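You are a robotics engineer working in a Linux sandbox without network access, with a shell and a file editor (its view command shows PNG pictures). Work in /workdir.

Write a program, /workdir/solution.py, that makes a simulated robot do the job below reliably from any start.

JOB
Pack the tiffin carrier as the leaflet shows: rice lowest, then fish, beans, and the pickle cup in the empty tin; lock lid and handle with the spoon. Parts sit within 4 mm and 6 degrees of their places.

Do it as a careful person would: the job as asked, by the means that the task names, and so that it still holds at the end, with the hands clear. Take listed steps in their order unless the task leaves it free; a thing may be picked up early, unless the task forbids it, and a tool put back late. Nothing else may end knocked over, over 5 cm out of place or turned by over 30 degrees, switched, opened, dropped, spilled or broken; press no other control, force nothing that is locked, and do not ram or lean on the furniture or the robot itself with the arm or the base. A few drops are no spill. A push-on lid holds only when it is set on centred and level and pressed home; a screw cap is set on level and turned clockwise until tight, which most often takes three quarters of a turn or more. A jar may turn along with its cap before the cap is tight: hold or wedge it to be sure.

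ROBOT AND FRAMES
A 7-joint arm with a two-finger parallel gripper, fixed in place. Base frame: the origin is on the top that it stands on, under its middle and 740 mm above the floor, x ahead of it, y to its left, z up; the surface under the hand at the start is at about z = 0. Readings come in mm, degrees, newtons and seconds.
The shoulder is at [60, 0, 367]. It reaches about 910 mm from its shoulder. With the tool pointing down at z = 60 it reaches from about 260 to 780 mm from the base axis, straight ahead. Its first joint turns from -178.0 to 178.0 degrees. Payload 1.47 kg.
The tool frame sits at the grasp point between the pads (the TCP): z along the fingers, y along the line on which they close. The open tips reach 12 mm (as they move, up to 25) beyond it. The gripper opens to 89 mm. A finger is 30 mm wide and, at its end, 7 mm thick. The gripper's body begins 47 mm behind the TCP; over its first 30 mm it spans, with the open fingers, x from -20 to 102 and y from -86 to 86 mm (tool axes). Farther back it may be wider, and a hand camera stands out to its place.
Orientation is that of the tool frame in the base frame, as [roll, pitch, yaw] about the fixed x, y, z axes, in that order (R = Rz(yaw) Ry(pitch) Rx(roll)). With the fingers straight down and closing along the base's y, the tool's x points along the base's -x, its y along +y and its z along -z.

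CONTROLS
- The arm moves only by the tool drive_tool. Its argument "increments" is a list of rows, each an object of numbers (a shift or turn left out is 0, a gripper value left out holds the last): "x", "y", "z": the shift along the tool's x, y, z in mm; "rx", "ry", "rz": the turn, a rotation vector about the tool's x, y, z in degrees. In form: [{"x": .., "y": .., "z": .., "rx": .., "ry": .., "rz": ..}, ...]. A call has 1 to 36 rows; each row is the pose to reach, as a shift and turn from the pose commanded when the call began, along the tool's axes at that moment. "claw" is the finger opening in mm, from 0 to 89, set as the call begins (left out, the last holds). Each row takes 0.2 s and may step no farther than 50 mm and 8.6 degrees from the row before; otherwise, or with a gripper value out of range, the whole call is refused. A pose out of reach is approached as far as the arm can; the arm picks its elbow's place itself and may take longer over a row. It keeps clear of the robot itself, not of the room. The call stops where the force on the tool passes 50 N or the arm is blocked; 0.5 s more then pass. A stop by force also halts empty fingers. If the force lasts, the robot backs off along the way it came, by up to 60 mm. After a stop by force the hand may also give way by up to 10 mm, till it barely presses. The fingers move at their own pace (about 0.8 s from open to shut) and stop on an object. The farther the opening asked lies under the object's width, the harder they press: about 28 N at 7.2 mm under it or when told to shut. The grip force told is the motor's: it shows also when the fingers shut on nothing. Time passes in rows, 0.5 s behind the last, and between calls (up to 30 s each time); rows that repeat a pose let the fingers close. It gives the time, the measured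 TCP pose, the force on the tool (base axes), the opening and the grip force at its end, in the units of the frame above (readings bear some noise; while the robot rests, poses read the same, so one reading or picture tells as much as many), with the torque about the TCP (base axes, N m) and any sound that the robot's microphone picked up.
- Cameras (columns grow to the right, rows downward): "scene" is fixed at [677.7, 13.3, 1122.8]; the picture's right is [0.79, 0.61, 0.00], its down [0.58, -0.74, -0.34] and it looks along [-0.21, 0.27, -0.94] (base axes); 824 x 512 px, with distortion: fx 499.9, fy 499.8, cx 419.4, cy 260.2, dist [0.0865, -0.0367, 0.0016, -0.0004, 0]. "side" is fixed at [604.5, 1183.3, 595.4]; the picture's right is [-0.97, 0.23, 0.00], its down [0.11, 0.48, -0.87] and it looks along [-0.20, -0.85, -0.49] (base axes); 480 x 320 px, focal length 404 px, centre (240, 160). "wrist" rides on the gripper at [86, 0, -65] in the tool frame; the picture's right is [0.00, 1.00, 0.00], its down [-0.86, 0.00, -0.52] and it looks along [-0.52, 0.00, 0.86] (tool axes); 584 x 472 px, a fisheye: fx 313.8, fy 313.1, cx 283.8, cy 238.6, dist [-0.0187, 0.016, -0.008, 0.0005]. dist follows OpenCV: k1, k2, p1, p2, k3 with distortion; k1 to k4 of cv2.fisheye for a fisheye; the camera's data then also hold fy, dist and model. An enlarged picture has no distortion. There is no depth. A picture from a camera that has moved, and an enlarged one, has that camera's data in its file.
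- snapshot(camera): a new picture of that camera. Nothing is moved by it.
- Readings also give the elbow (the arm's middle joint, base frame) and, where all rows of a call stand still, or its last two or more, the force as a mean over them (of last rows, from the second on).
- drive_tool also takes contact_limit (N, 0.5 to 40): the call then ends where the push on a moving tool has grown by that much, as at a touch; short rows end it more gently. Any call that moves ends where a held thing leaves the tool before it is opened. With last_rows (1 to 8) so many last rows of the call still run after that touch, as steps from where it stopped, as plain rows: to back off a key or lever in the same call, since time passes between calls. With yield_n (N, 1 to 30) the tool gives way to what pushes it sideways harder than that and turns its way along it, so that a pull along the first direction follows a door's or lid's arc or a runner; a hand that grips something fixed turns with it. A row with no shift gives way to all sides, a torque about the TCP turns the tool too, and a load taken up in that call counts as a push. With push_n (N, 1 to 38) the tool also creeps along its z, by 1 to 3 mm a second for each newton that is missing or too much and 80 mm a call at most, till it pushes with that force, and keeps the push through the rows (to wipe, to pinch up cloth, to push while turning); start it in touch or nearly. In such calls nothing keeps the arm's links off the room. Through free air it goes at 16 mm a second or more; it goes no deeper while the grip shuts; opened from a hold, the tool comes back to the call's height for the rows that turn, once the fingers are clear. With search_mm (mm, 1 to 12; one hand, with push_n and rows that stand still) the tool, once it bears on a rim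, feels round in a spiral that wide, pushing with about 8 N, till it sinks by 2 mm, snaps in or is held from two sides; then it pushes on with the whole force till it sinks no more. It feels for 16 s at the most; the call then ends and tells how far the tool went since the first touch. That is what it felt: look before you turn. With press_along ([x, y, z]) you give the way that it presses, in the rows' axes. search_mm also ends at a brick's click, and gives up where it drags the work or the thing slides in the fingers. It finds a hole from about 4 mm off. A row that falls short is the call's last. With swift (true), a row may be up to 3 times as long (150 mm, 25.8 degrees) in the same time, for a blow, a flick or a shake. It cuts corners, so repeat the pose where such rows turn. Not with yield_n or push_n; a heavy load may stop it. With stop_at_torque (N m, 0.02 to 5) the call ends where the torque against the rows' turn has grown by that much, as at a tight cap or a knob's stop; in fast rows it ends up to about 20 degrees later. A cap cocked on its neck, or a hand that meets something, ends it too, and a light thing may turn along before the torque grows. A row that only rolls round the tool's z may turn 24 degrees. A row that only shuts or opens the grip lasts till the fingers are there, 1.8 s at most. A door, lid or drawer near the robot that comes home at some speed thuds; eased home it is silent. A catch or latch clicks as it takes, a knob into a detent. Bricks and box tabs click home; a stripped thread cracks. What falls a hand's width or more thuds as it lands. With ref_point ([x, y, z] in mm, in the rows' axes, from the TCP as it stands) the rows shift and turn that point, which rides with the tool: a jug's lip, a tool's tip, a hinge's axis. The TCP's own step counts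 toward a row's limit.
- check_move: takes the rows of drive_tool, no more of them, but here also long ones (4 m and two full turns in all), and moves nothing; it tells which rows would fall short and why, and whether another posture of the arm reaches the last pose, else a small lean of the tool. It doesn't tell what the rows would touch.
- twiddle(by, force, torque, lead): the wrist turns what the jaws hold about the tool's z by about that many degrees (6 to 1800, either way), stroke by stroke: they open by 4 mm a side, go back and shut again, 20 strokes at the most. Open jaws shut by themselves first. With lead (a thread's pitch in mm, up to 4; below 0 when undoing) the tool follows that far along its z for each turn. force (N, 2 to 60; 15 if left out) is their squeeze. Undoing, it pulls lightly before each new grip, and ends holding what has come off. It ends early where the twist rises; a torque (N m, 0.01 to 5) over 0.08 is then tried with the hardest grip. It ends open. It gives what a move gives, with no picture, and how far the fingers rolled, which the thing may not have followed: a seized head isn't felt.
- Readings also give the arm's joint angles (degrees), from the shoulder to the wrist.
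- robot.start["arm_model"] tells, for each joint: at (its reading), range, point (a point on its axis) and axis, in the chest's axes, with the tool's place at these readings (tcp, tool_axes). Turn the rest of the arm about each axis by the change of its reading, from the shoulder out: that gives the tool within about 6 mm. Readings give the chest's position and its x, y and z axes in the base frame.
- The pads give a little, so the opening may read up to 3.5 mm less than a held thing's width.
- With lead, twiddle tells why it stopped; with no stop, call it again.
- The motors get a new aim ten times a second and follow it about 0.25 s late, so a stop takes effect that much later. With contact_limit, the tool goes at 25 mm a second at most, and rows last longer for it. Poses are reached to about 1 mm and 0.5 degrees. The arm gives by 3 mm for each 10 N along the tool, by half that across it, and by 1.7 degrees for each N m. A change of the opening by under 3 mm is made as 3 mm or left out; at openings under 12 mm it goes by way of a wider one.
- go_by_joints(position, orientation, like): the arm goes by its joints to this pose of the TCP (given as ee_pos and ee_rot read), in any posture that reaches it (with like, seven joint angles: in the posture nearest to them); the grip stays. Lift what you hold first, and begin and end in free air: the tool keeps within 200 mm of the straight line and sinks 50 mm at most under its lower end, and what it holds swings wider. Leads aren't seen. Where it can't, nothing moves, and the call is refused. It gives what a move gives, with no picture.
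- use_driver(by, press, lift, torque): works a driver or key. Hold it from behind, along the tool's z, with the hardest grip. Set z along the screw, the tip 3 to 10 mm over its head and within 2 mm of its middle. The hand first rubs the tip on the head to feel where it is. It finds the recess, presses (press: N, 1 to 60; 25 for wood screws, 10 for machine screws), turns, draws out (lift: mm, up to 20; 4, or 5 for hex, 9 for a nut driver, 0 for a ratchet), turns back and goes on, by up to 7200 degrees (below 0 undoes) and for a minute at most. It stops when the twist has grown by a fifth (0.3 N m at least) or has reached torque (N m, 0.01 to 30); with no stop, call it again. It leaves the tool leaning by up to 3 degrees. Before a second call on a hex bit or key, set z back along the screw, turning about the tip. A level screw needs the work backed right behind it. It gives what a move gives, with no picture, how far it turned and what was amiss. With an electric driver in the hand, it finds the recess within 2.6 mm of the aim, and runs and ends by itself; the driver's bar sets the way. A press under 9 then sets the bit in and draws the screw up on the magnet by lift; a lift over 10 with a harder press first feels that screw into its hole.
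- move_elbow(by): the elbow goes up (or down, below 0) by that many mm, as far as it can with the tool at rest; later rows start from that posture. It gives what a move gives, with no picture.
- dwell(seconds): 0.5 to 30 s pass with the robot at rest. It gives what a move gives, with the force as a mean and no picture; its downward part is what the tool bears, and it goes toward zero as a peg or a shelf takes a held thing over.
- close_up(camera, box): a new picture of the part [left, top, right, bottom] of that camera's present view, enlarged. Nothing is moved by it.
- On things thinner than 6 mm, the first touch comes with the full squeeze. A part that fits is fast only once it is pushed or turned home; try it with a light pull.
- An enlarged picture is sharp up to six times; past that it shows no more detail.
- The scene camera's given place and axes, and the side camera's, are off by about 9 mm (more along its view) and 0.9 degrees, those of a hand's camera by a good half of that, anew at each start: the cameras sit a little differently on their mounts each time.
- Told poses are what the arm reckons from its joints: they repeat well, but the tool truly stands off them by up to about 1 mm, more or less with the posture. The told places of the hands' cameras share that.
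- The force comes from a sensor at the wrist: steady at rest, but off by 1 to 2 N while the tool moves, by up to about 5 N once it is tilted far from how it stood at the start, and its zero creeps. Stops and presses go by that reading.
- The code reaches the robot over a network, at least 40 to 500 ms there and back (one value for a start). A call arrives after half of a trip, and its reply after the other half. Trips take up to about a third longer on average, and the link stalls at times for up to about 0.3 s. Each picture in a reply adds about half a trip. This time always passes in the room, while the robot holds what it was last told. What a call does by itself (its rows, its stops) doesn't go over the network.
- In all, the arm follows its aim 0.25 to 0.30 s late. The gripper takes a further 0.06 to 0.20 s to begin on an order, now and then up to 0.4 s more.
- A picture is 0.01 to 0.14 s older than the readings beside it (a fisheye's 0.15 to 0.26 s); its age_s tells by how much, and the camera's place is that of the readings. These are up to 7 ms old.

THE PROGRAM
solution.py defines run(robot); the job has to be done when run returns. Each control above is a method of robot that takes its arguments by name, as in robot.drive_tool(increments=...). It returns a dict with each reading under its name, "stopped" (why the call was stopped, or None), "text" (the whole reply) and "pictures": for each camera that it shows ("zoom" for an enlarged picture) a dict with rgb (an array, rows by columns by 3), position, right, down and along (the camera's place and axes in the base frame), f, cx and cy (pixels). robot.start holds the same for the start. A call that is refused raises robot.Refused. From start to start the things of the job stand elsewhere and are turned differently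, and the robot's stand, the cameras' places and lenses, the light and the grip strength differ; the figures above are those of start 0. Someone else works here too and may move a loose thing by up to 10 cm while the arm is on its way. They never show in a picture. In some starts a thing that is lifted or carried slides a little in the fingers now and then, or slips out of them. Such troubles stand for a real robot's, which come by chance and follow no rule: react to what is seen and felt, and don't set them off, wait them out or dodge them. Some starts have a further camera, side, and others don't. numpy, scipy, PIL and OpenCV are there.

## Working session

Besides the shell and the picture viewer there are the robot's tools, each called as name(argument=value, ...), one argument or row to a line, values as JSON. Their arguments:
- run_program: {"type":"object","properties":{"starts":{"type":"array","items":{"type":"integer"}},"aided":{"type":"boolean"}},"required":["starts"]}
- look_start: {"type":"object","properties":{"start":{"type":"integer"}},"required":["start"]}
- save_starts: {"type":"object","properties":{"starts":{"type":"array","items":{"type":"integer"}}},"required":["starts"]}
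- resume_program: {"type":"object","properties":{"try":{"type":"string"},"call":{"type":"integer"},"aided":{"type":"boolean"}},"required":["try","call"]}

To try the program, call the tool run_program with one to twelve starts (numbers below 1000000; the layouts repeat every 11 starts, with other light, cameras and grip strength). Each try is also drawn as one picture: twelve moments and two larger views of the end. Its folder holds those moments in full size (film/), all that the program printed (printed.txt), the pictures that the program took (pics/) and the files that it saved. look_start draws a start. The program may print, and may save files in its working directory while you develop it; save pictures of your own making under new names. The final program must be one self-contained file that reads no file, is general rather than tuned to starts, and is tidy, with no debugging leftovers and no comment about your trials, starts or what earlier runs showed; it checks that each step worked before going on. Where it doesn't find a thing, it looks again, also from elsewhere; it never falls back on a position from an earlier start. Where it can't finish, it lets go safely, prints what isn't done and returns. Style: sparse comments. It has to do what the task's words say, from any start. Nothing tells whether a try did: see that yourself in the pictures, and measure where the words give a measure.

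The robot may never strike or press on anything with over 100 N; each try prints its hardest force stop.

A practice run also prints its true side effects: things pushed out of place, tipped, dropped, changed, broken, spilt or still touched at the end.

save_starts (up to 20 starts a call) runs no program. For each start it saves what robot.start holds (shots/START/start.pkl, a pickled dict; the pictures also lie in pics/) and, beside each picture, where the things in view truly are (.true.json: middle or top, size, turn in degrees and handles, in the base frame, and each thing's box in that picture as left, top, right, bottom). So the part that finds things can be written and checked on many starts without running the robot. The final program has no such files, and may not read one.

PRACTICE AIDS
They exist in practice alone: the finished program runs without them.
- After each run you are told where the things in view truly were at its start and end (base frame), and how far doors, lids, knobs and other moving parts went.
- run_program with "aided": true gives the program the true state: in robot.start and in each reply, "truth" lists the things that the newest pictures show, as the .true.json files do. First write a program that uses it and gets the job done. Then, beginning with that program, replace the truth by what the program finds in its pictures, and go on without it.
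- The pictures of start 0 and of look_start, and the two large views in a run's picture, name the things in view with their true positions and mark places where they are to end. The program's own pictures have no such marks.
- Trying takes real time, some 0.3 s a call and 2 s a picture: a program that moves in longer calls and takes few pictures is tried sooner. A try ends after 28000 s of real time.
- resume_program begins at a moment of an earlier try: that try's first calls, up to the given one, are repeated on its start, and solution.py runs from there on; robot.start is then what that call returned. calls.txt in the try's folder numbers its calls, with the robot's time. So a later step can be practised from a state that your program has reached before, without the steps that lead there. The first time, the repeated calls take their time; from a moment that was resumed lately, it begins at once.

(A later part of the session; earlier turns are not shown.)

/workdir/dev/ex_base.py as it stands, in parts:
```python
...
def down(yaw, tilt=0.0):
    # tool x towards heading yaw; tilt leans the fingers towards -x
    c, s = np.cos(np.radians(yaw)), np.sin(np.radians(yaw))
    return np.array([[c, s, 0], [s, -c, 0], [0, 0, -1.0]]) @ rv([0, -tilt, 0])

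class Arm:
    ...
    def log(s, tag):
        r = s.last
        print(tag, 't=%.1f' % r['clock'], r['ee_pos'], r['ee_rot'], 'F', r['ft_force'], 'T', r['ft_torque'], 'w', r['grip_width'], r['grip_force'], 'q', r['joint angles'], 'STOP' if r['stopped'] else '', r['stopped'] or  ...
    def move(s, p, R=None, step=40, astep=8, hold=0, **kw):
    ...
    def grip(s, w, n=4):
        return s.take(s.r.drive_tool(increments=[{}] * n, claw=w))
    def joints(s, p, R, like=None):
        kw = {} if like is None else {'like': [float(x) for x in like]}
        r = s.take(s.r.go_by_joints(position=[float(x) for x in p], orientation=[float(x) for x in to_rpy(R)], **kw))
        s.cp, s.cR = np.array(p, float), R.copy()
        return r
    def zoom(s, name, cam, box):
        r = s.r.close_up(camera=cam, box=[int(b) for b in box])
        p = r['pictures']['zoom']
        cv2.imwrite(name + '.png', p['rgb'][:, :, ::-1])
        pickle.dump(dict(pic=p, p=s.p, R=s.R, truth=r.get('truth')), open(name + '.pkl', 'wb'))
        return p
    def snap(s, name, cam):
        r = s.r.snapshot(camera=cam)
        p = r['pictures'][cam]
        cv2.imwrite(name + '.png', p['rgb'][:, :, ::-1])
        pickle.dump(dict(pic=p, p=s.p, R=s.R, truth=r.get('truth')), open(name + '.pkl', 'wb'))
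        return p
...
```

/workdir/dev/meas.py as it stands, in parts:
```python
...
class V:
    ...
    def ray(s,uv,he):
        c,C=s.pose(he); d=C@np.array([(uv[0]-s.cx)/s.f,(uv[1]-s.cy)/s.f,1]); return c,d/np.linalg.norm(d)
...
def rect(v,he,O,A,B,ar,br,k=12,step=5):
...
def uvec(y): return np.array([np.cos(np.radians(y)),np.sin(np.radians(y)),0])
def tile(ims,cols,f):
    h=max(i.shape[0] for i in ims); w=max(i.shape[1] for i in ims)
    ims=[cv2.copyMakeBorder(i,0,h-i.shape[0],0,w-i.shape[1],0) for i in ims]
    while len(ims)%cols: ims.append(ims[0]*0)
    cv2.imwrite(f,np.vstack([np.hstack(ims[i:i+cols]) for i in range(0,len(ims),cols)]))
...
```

View /workdir/pics/a.png

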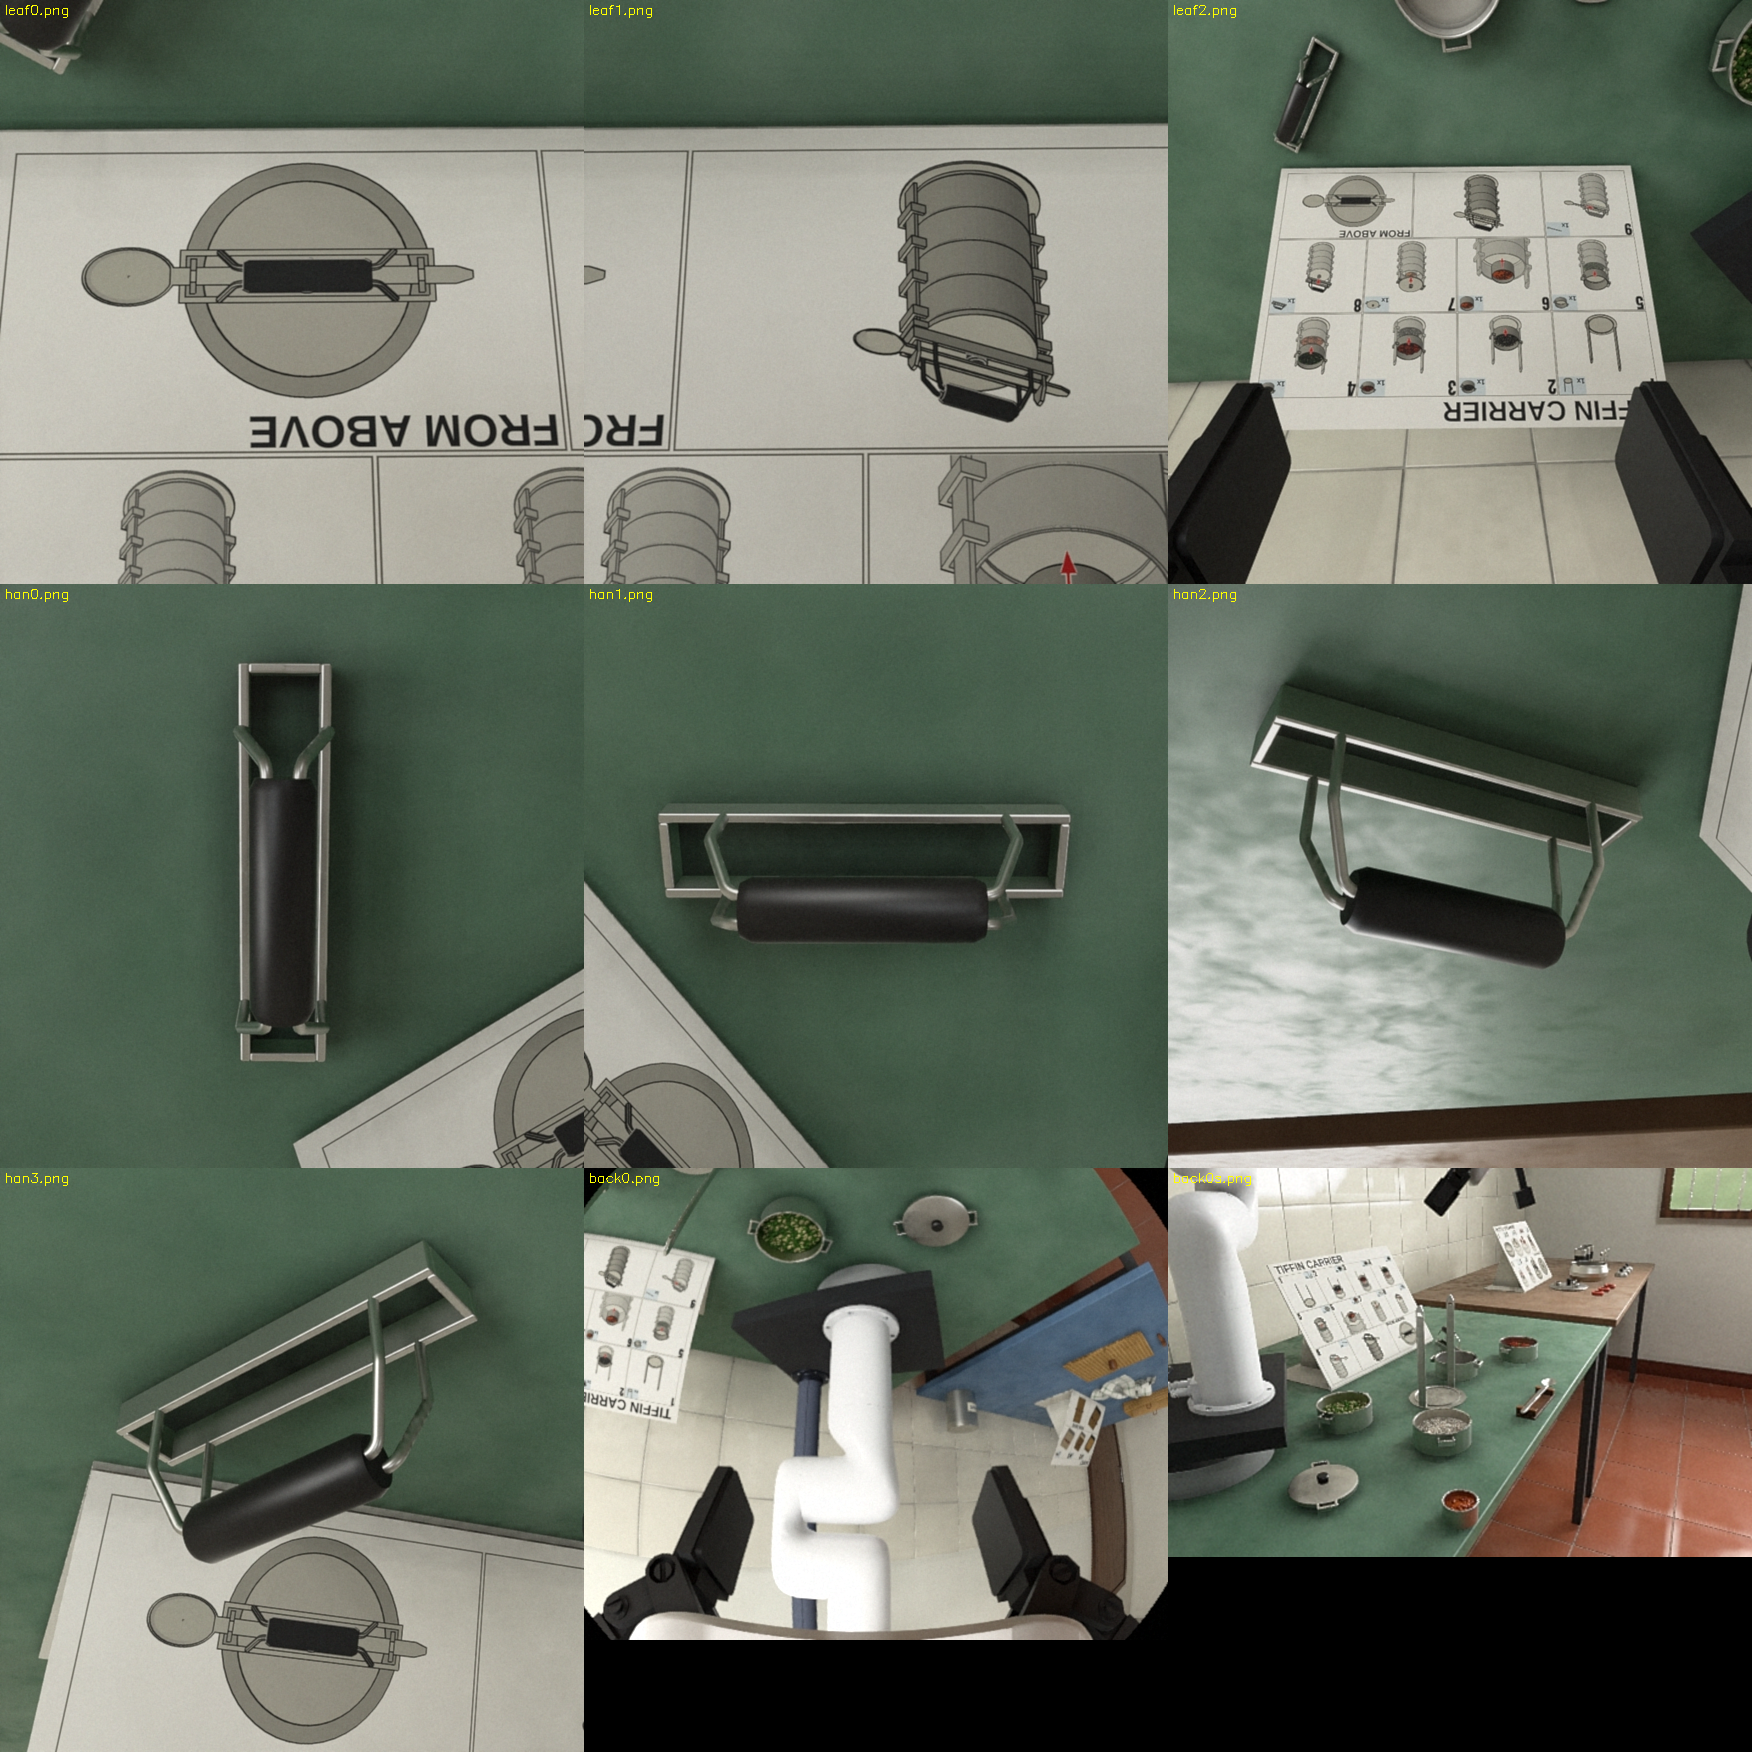

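```bash
cd /workdir/dev; cat > r3.py <<'EOF'
from meas import *
D='../runs/007_start3/'; he=np.load('he5.npy')
v=lambda n:V(D+n+'.pkl')
def tri(obs):
    A=np.zeros((3,3)); b=np.zeros(3)
    for vv,uv in obs:
        c,d=vv.ray(uv,he); M=np.eye(3)-np.outer(d,d); A+=M; b+=M@c
    return np.linalg.solve(A,b)
c=np.array([553,407.,0]); u,w=uvec(-81),uvec(9)
k=8
ims=[rect(v('han1'),he,c+12*Z,u,w,(-70,70),(-25,25),k),rect(v('han0'),he,c+52.5*Z,u,w,(-70,70),(-25,25),k),
rect(v('han2'),he,c-13*w,u,Z,(-70,70),(-5,70),k),rect(v('han2'),he,c,u,Z,(-70,70),(-5,70),k)]
tile(ims,2,'../pics/a.png')
L=np.array([315,430.,0]); u,w=uvec(42),uvec(132)
l=v('leaf2')
for uv in [(114,168),(463,166)]:
    o,d=l.ray(uv,he); P=o-d*(o[2]-2)/d[2]; print('leaf bottom',(P-L)@u,(P-L)@w)
o,d=l.ray((280,428),he); P=o-d*(o[2]-265)/d[2]; print('leaf top',(P-L)@u,(P-L)@w)
import json
def sc(s,uv,z):
    p=pickle.load(open(f'../shots/{s}/start.pkl','rb'))['pictures']['scene']
    K=np.array([[p['f'],0,p['cx']],[0,p['fy'],p['cy']],[0,0,1]])
    x=cv2.undistortPoints(np.array([[uv]],float),K,p['dist'])[0,0]
    d=x[0]*p['right']+x[1]*p['down']+p['along']; return p['position']+d*(z-p['position'][2])/d[2]
print('pole',sc(0,(178,158),105),sc(5,(1193-824,45),105))
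print('plate',[sc(5,q,100) for q in [(1048-824,172),(1232-824,157),(1217-824,27)]],[sc(3,q,100) for q in [(978-824,582-512),(1062-824,695-512),(1220-824,595-512)]])
EOF
python3 r3.py
```

```text
leaf bottom 211.3215501051102 -94.36864524809597
leaf bottom -210.953246128919 -94.91764210187758
leaf top 9.425472890264192 52.58935021890653
pole [-135.26  160.72  105.  ] [-86.67 185.7  105.  ]
plate [array([ 137.04, -105.77,  100.  ]), array([147.79, 232.98, 100.  ]), array([-122.68,  236.16,  100.  ])] [array([-151.79, -137.57,  100.  ]), array([ 133.78, -131.84,  100.  ]), array([128.01, 209.15, 100.  ])]
```

View /workdir/pics/a.png

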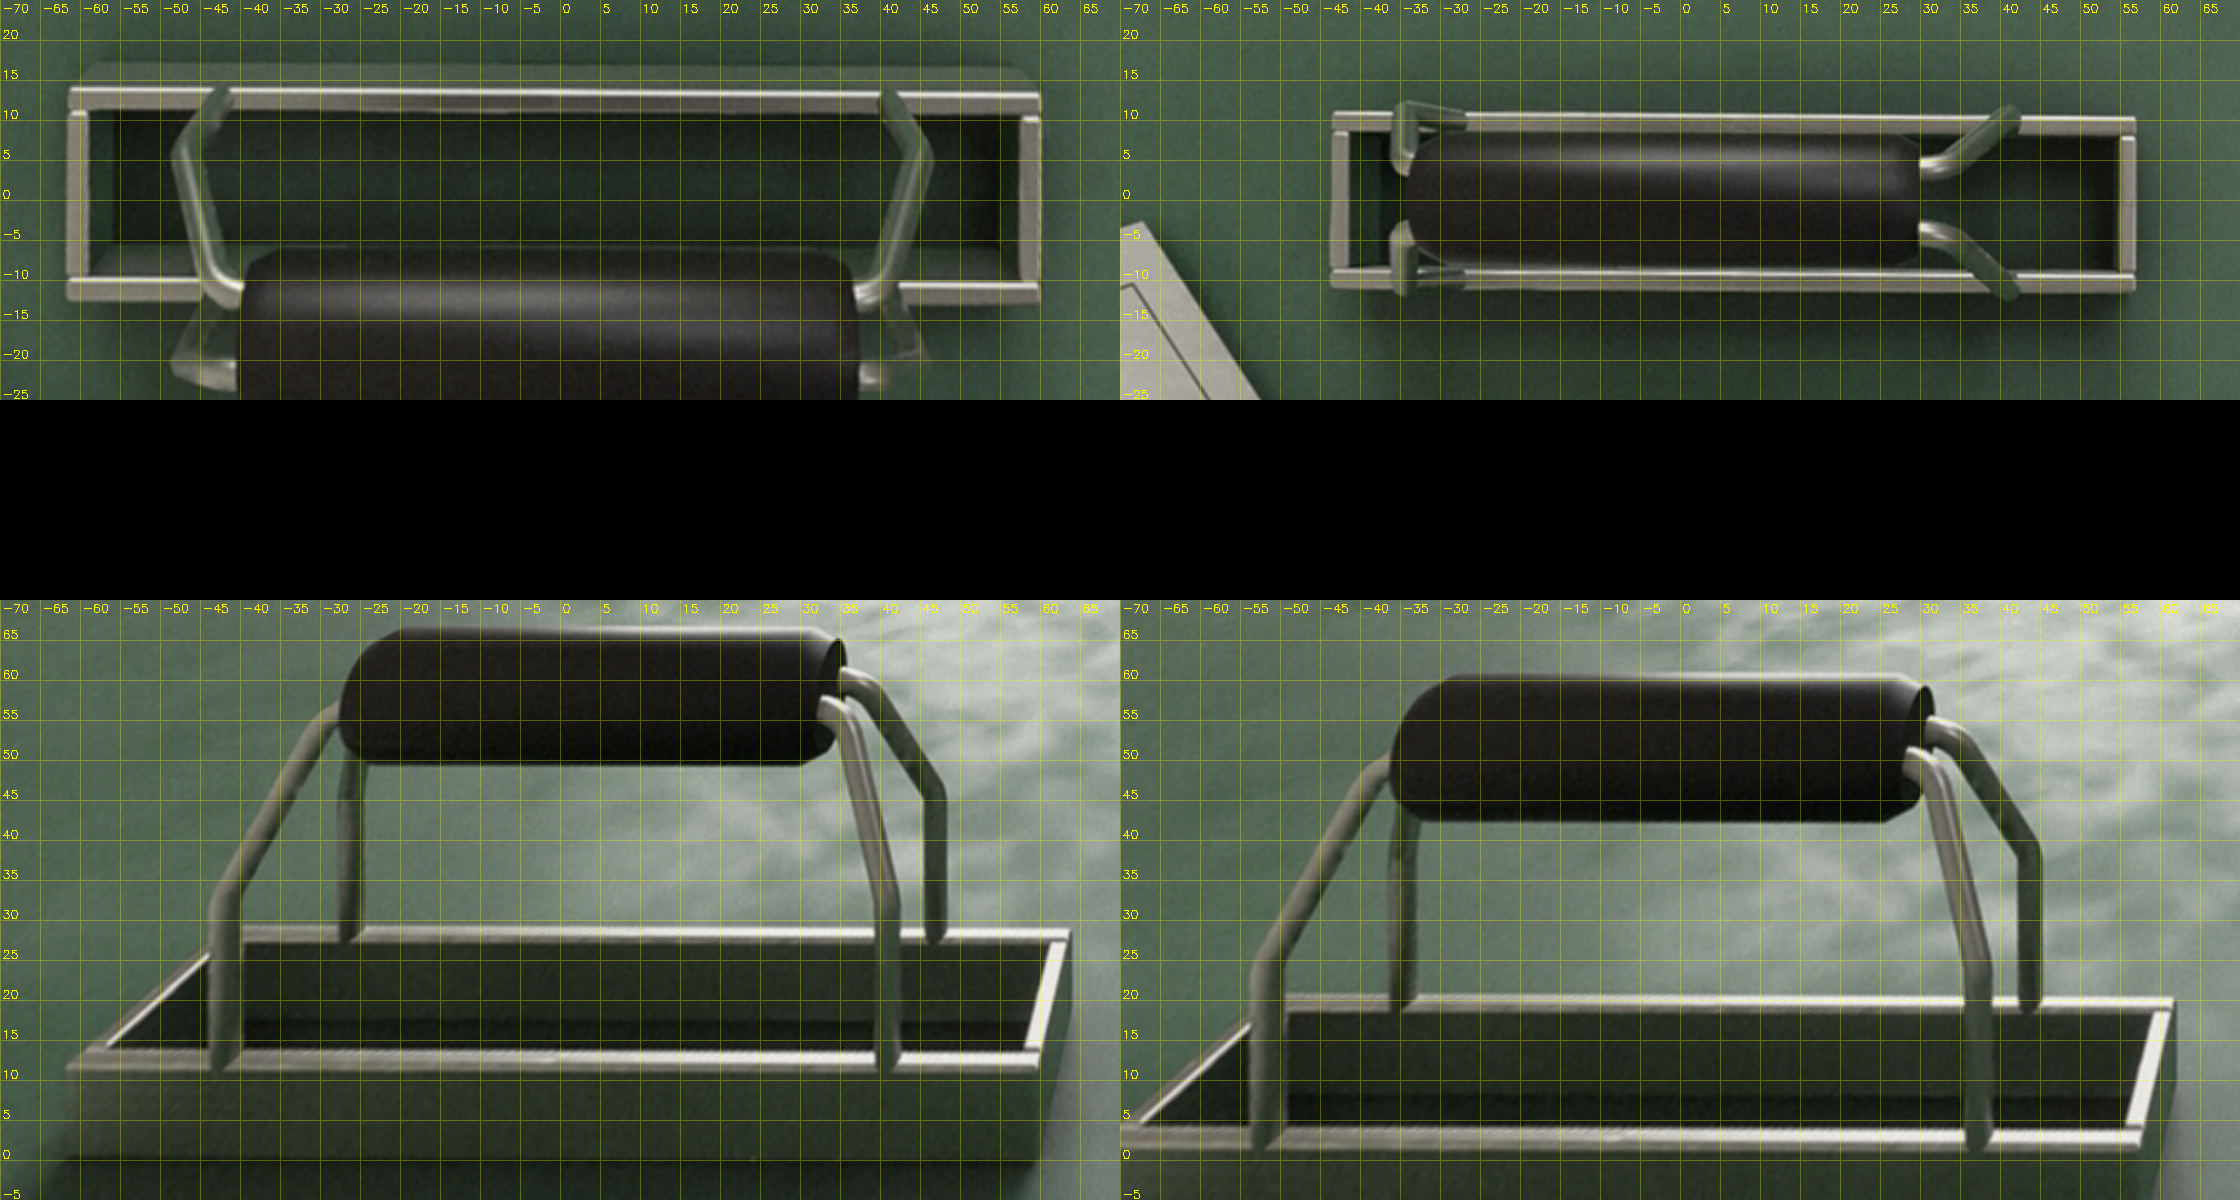

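```bash
cd /workdir/dev; cat > ex5.py <<'EOF'
def wrap(a): return (a + 180) % 360 - 180
def uvec(y): return np.array([np.cos(np.radians(y)), np.sin(np.radians(y)), 0])
def az(p): return np.degrees(np.arctan2(p[1], p[0] - 60))
Z = np.array([0, 0, 1.])
def run(robot):
    a = Arm(robot)
    T = {t['name']: t for t in robot.start['truth']}
    def pix(cam, P):
        p = robot.start['pictures'][cam]; d = np.array(P) - p['position']
        return p['cx'] + p['f'] * (d @ p['right']) / (d @ p['along']), p['cy'] + p['f'] * (d @ p['down']) / (d @ p['along']), p['f'] / (d @ p['along'])
    def side(name, P, half=120, cam='side'):
        u, v, k = pix(cam, P); h = half * k
        H, W = robot.start['pictures'][cam]['rgb'].shape[:2]
        try: a.zoom(name, cam, [max(0, u - 1.5 * h), max(0, v - h), min(W, u + 1.5 * h), min(H, v + h)])
        except Exception as e: print(e)
    def truth(n):
        r = robot.snapshot(camera='scene'); r2 = robot.snapshot(camera='wrist')
        print({t['name']: (t['centre'], t['yaw'], t['tilt'], t['foot_top_z']) for t in r['truth'] + r2['truth'] if t['name'] in n})
    def go(p, R):
        yaw = np.degrees(np.arctan2(R[1, 0], R[0, 0]))
        a.joints(p, R, like=[az(p), 0, 0, 110, 0, 70, wrap(az(p) - yaw)]); a.log('j')
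    def touch(p, lim=6, step=4, **k):
        r = a.move(p, step=step, contact_limit=lim, **k); a.log('touch'); return r
    a.move([a.p[0], a.p[1], 380])
    fc = np.array(T['carrier frame']['centre']) * [1, 1, 0]; fy = T['carrier frame']['yaw']
    n = 'chilli fish tin'; c = np.array(T[n]['centre']) * [1, 1, 0]; A = az(c)
    if np.hypot(c[0] - 60, c[1]) > 780:
        R = Rot.from_rotvec(-24 * uvec(A + 90), degrees=True).as_matrix() @ down(A - 90)
        g = c - 48 * uvec(A) + 45 * Z - R[:, 2] * 9 - uvec(A) * 2
        go(g - 120 * uvec(A) + 200 * Z, R); a.grip(26)
        a.move(g - R[:, 2] * 50, hold=2); a.log('pre'); a.snap('d0', 'wrist')
        touch(g); side('d1', c + 50 * Z, 100); a.snap('d2', 'wrist')
        d = uvec(A + 180 + 20)
        a.move(g + 45 * d, step=5); a.log('drag'); truth([n]); a.snap('d3', 'wrist')
        a.move(g + 95 * d, step=5); a.log('drag'); truth([n]); side('d4', c + 50 * Z, 100)
        a.move(a.cp - R[:, 2] * 60); a.move(a.cp - 80 * uvec(A) + 200 * Z); truth([n])
    n = 'locking spoon'; c = np.array(T[n]['centre']) * [1, 1, 0]; y = T[n]['yaw']; g = c + 72 * uvec(y)
    R = down(y, 15); g0 = g + 22 * Z; g = g0 - R[:, 2] * 14
    go(g + 280 * Z, R); a.grip(50)
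    a.move(g + 40 * Z); a.snap('s_0', 'wrist'); touch(g); a.grip(0, 5); a.log('grip ' + n); truth([n])
    a.snap('s_1', 'wrist')
    a.move(g + 40 * Z, step=10, hold=3); a.log('lift'); truth([n]); a.snap('s_2', 'wrist'); side('s_3', c + 60 * Z, 80)
    a.zoom('s_4', 'wrist', [184, 272, 384, 472])
    a.move(g + 280 * Z)
    y2 = min([fy, fy + 180], key=lambda y: abs(wrap(az(fc) - y))); u = uvec(y2); R = down(y2, 15)
    e = fc + 86.5 * u + 195.5 * Z - R[:, 2] * 14
    a.move(e + 150 * u + 90 * Z, R); a.move(e + 150 * u, hold=3); a.log('aim'); truth([n]); a.snap('s_5', 'wrist'); a.zoom('s_6', 'wrist', [234, 372, 334, 472])
    side('s_7', fc + 55 * u + 200 * Z, 60)
    touch(e + 110 * u, 3, 3); truth([n, 'carrier frame']); a.zoom('s_8', 'wrist', [234, 372, 334, 472])
    touch(e + 35 * u, 3, 3); a.zoom('s_9', 'wrist', [184, 272, 384, 472])
    touch(e, 3, 3); truth([n, 'carrier frame']); side('s_a', fc + 55 * u + 200 * Z, 60); a.snap('s_b', 'wrist')
    a.grip(50); a.move(e + 60 * Z + 30 * u); truth([n, 'carrier frame'])
EOF
cat ex_base.py ex5.py > ../solution.py
```

```text
(no output)
```

run_program(
  starts=[4],
  aided=true,
)

```text
start 4: the program ran to its end; ended at 70 s after 59 calls; force stops 0; side effects: none; picture: runs/008_start4/film.png
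truly, at the start (base frame, mm): carrier frame middle [489.0, -241.0, 106.0], turned 140.0 degrees; rice tin middle [183.0, -179.0, 23.0], turned 141.0 degrees; chilli fish tin middle [705.0, -524.0, 23.0], turned -131.0 degrees; bean tin middle [410.0, -92.0, 23.0], turned 140.0 degrees; empty tin middle [629.0, -368.0, 23.0], turned 158.0 degrees; pickle cup middle [358.0, -270.0, 15.0], turned 119.0 degrees; carrier lid middle [257.0, 84.0, 13.0], turned -44.0 degrees; carrying handle middle [493.0, -460.0, 30.0], turned 20.0 degrees; locking spoon middle [287.0, -376.0, 19.0], turned -54.0 degrees; spoon rest middle [280.0, -366.0, 10.0], turned -54.0 degrees
truly, at the end (base frame, mm): carrier frame middle [501.0, -242.0, 106.0], turned 153.0 degrees; rice tin middle [183.0, -179.0, 23.0], turned 141.0 degrees; chilli fish tin middle [621.0, -496.0, 23.0], turned -126.0 degrees; bean tin middle [410.0, -92.0, 23.0], turned 140.0 degrees; empty tin middle [629.0, -368.0, 23.0], turned 158.0 degrees; pickle cup middle [358.0, -270.0, 15.0], turned 119.0 degrees; carrier lid middle [257.0, 84.0, 13.0], turned -44.0 degrees; carrying handle middle [493.0, -460.0, 30.0], turned 20.0 degrees; locking spoon middle [504.0, -243.0, 7.0], turned -46.0 degrees; leaflet middle [786.0, -114.0, 133.0], turned -35.0 degrees; spoon rest middle [280.0, -366.0, 10.0], turned -54.0 degrees
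, -0.1, 111.9, 4.8]
elbow: [275.7, -190.0, 445.2]
out of reach, approached as far as the arm can: row 6 (row 6: the arm is stretched; short by 25.0 mm and 1.0 degrees)
joints allow a turn about the tool's z of: [170.0, -180.0]
chest position: [-0.0, -0.1, 367.1]
chest axes: [[1.0, 0.0, 0.0], [0.0, 1.0, 0.0], [0.0, 0.0, 1.0]]
TEXT clock: 46.6
ee_pos: [537.1, -410.2, 302.4]
ee_rot: [180.0, 14.9, -45.6]
ft_force: [0.0, 0.3, -0.7]
ft_torque: [-0.05, 0.0, 0.01]
grip_width: 28.7
grip_force: 27.1
joint angles: [-41.5, 64.4, 1.5, 19.4, 0.0, 111.1, 5.0]
elbow: [276.0, -188.9, 446.0]
out of reach, approached as far as the arm can: row 1 (row 1: the arm is stretched; short by 30.0 mm and 0.0 degrees)
joints allow a turn about the tool's z of: [170.0, -180.0]
chest position: [-0.0, -0.1, 367.1]
chest axes: [[1.0, 0.0, 0.0], [0.0, 1.0, 0.0], [0.0, 0.0, 1.0]]
aim t=46.6 [537.1, -410.2, 302.4] [180.0, 14.9, -45.6] F [0.0, 0.3, -0.7] T [-0.05, 0.0, 0.01] w 28.7 27.1 q [-41.5, 64.4, 1.5, 19.4, 0.0, 111.1, 5.0]   []
{'locking spoon': ([484.0, -356.0, 286.0], -46.0, 0, [281.0, 290.0])}
TEXT clock: 50.6
ee_pos: [548.3, -403.6, 290.7]
ee_rot: [-179.9, 14.8, -45.6]
ft_force: [0.2, 0.0, -0.1]
ft_torque: [-0.03, 0.02, 0.0]
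grip_width: 28.7
grip_force: 27.9
joint angles: [-40.5, 63.6, 1.3, 23.0, 0.4, 108.2, 6.0]
elbow: [278.2, -184.9, 450.1]
out of reach, approached as far as the arm can: row 7 (row 7: the arm is stretched; short by 4.0 mm and 0.0 degrees)
joints allow a turn about the tool's z of: [170.0, -180.0]
chest position: [-0.0, -0.1, 367.1]
chest axes: [[1.0, 0.0, 0.0], [0.0, 1.0, 0.0], [0.0, 0.0, 1.0]]
touch t=50.6 [548.3, -403.6, 290.7] [-179.9, 14.8, -45.6] F [0.2, 0.0, -0.1] T [-0.03, 0.02, 0.0] w 28.7 27.9 q [-40.5, 63.6, 1.3, 23.0, 0.4, 108.2, 6.0]   []
{'carrier frame': ([489.0, -241.0, 106.0], 140.0, 0, [0.0, 212.0]), 'locking spoon': ([495.0, -350.0, 274.0], -46.0, 0, [269.0, 278.0])}
touch t=61.5 [585.0, -321.1, 208.5] [180.0, 14.9, -45.6] F [-0.2, 0.0, -0.2] T [-0.03, -0.01, 0.01] w 28.7 28.2 q [-34.5, 49.3, 3.1, 62.0, 1.1, 83.2, 13.1]   []
touch t=65.0 [557.9, -299.1, 209.4] [-179.9, 14.8, -45.7] F [0.5, 0.0, -0.3] T [-0.02, 0.07, 0.0] w 28.7 28.1 q [-34.6, 40.2, 3.2, 77.5, 1.6, 76.7, 13.2]   []
{'carrier frame': ([501.0, -242.0, 106.0], 153.0, 0, [0.0, 212.0]), 'locking spoon': ([505.0, -245.0, 194.0], -46.0, 2, [187.0, 202.0])}
{'carrier frame': ([501.0, -242.0, 106.0], 153.0, 0, [0.0, 212.0]), 'locking spoon': ([504.0, -243.0, 7.0], -46.0, 0, [3.0, 11.0])}
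```

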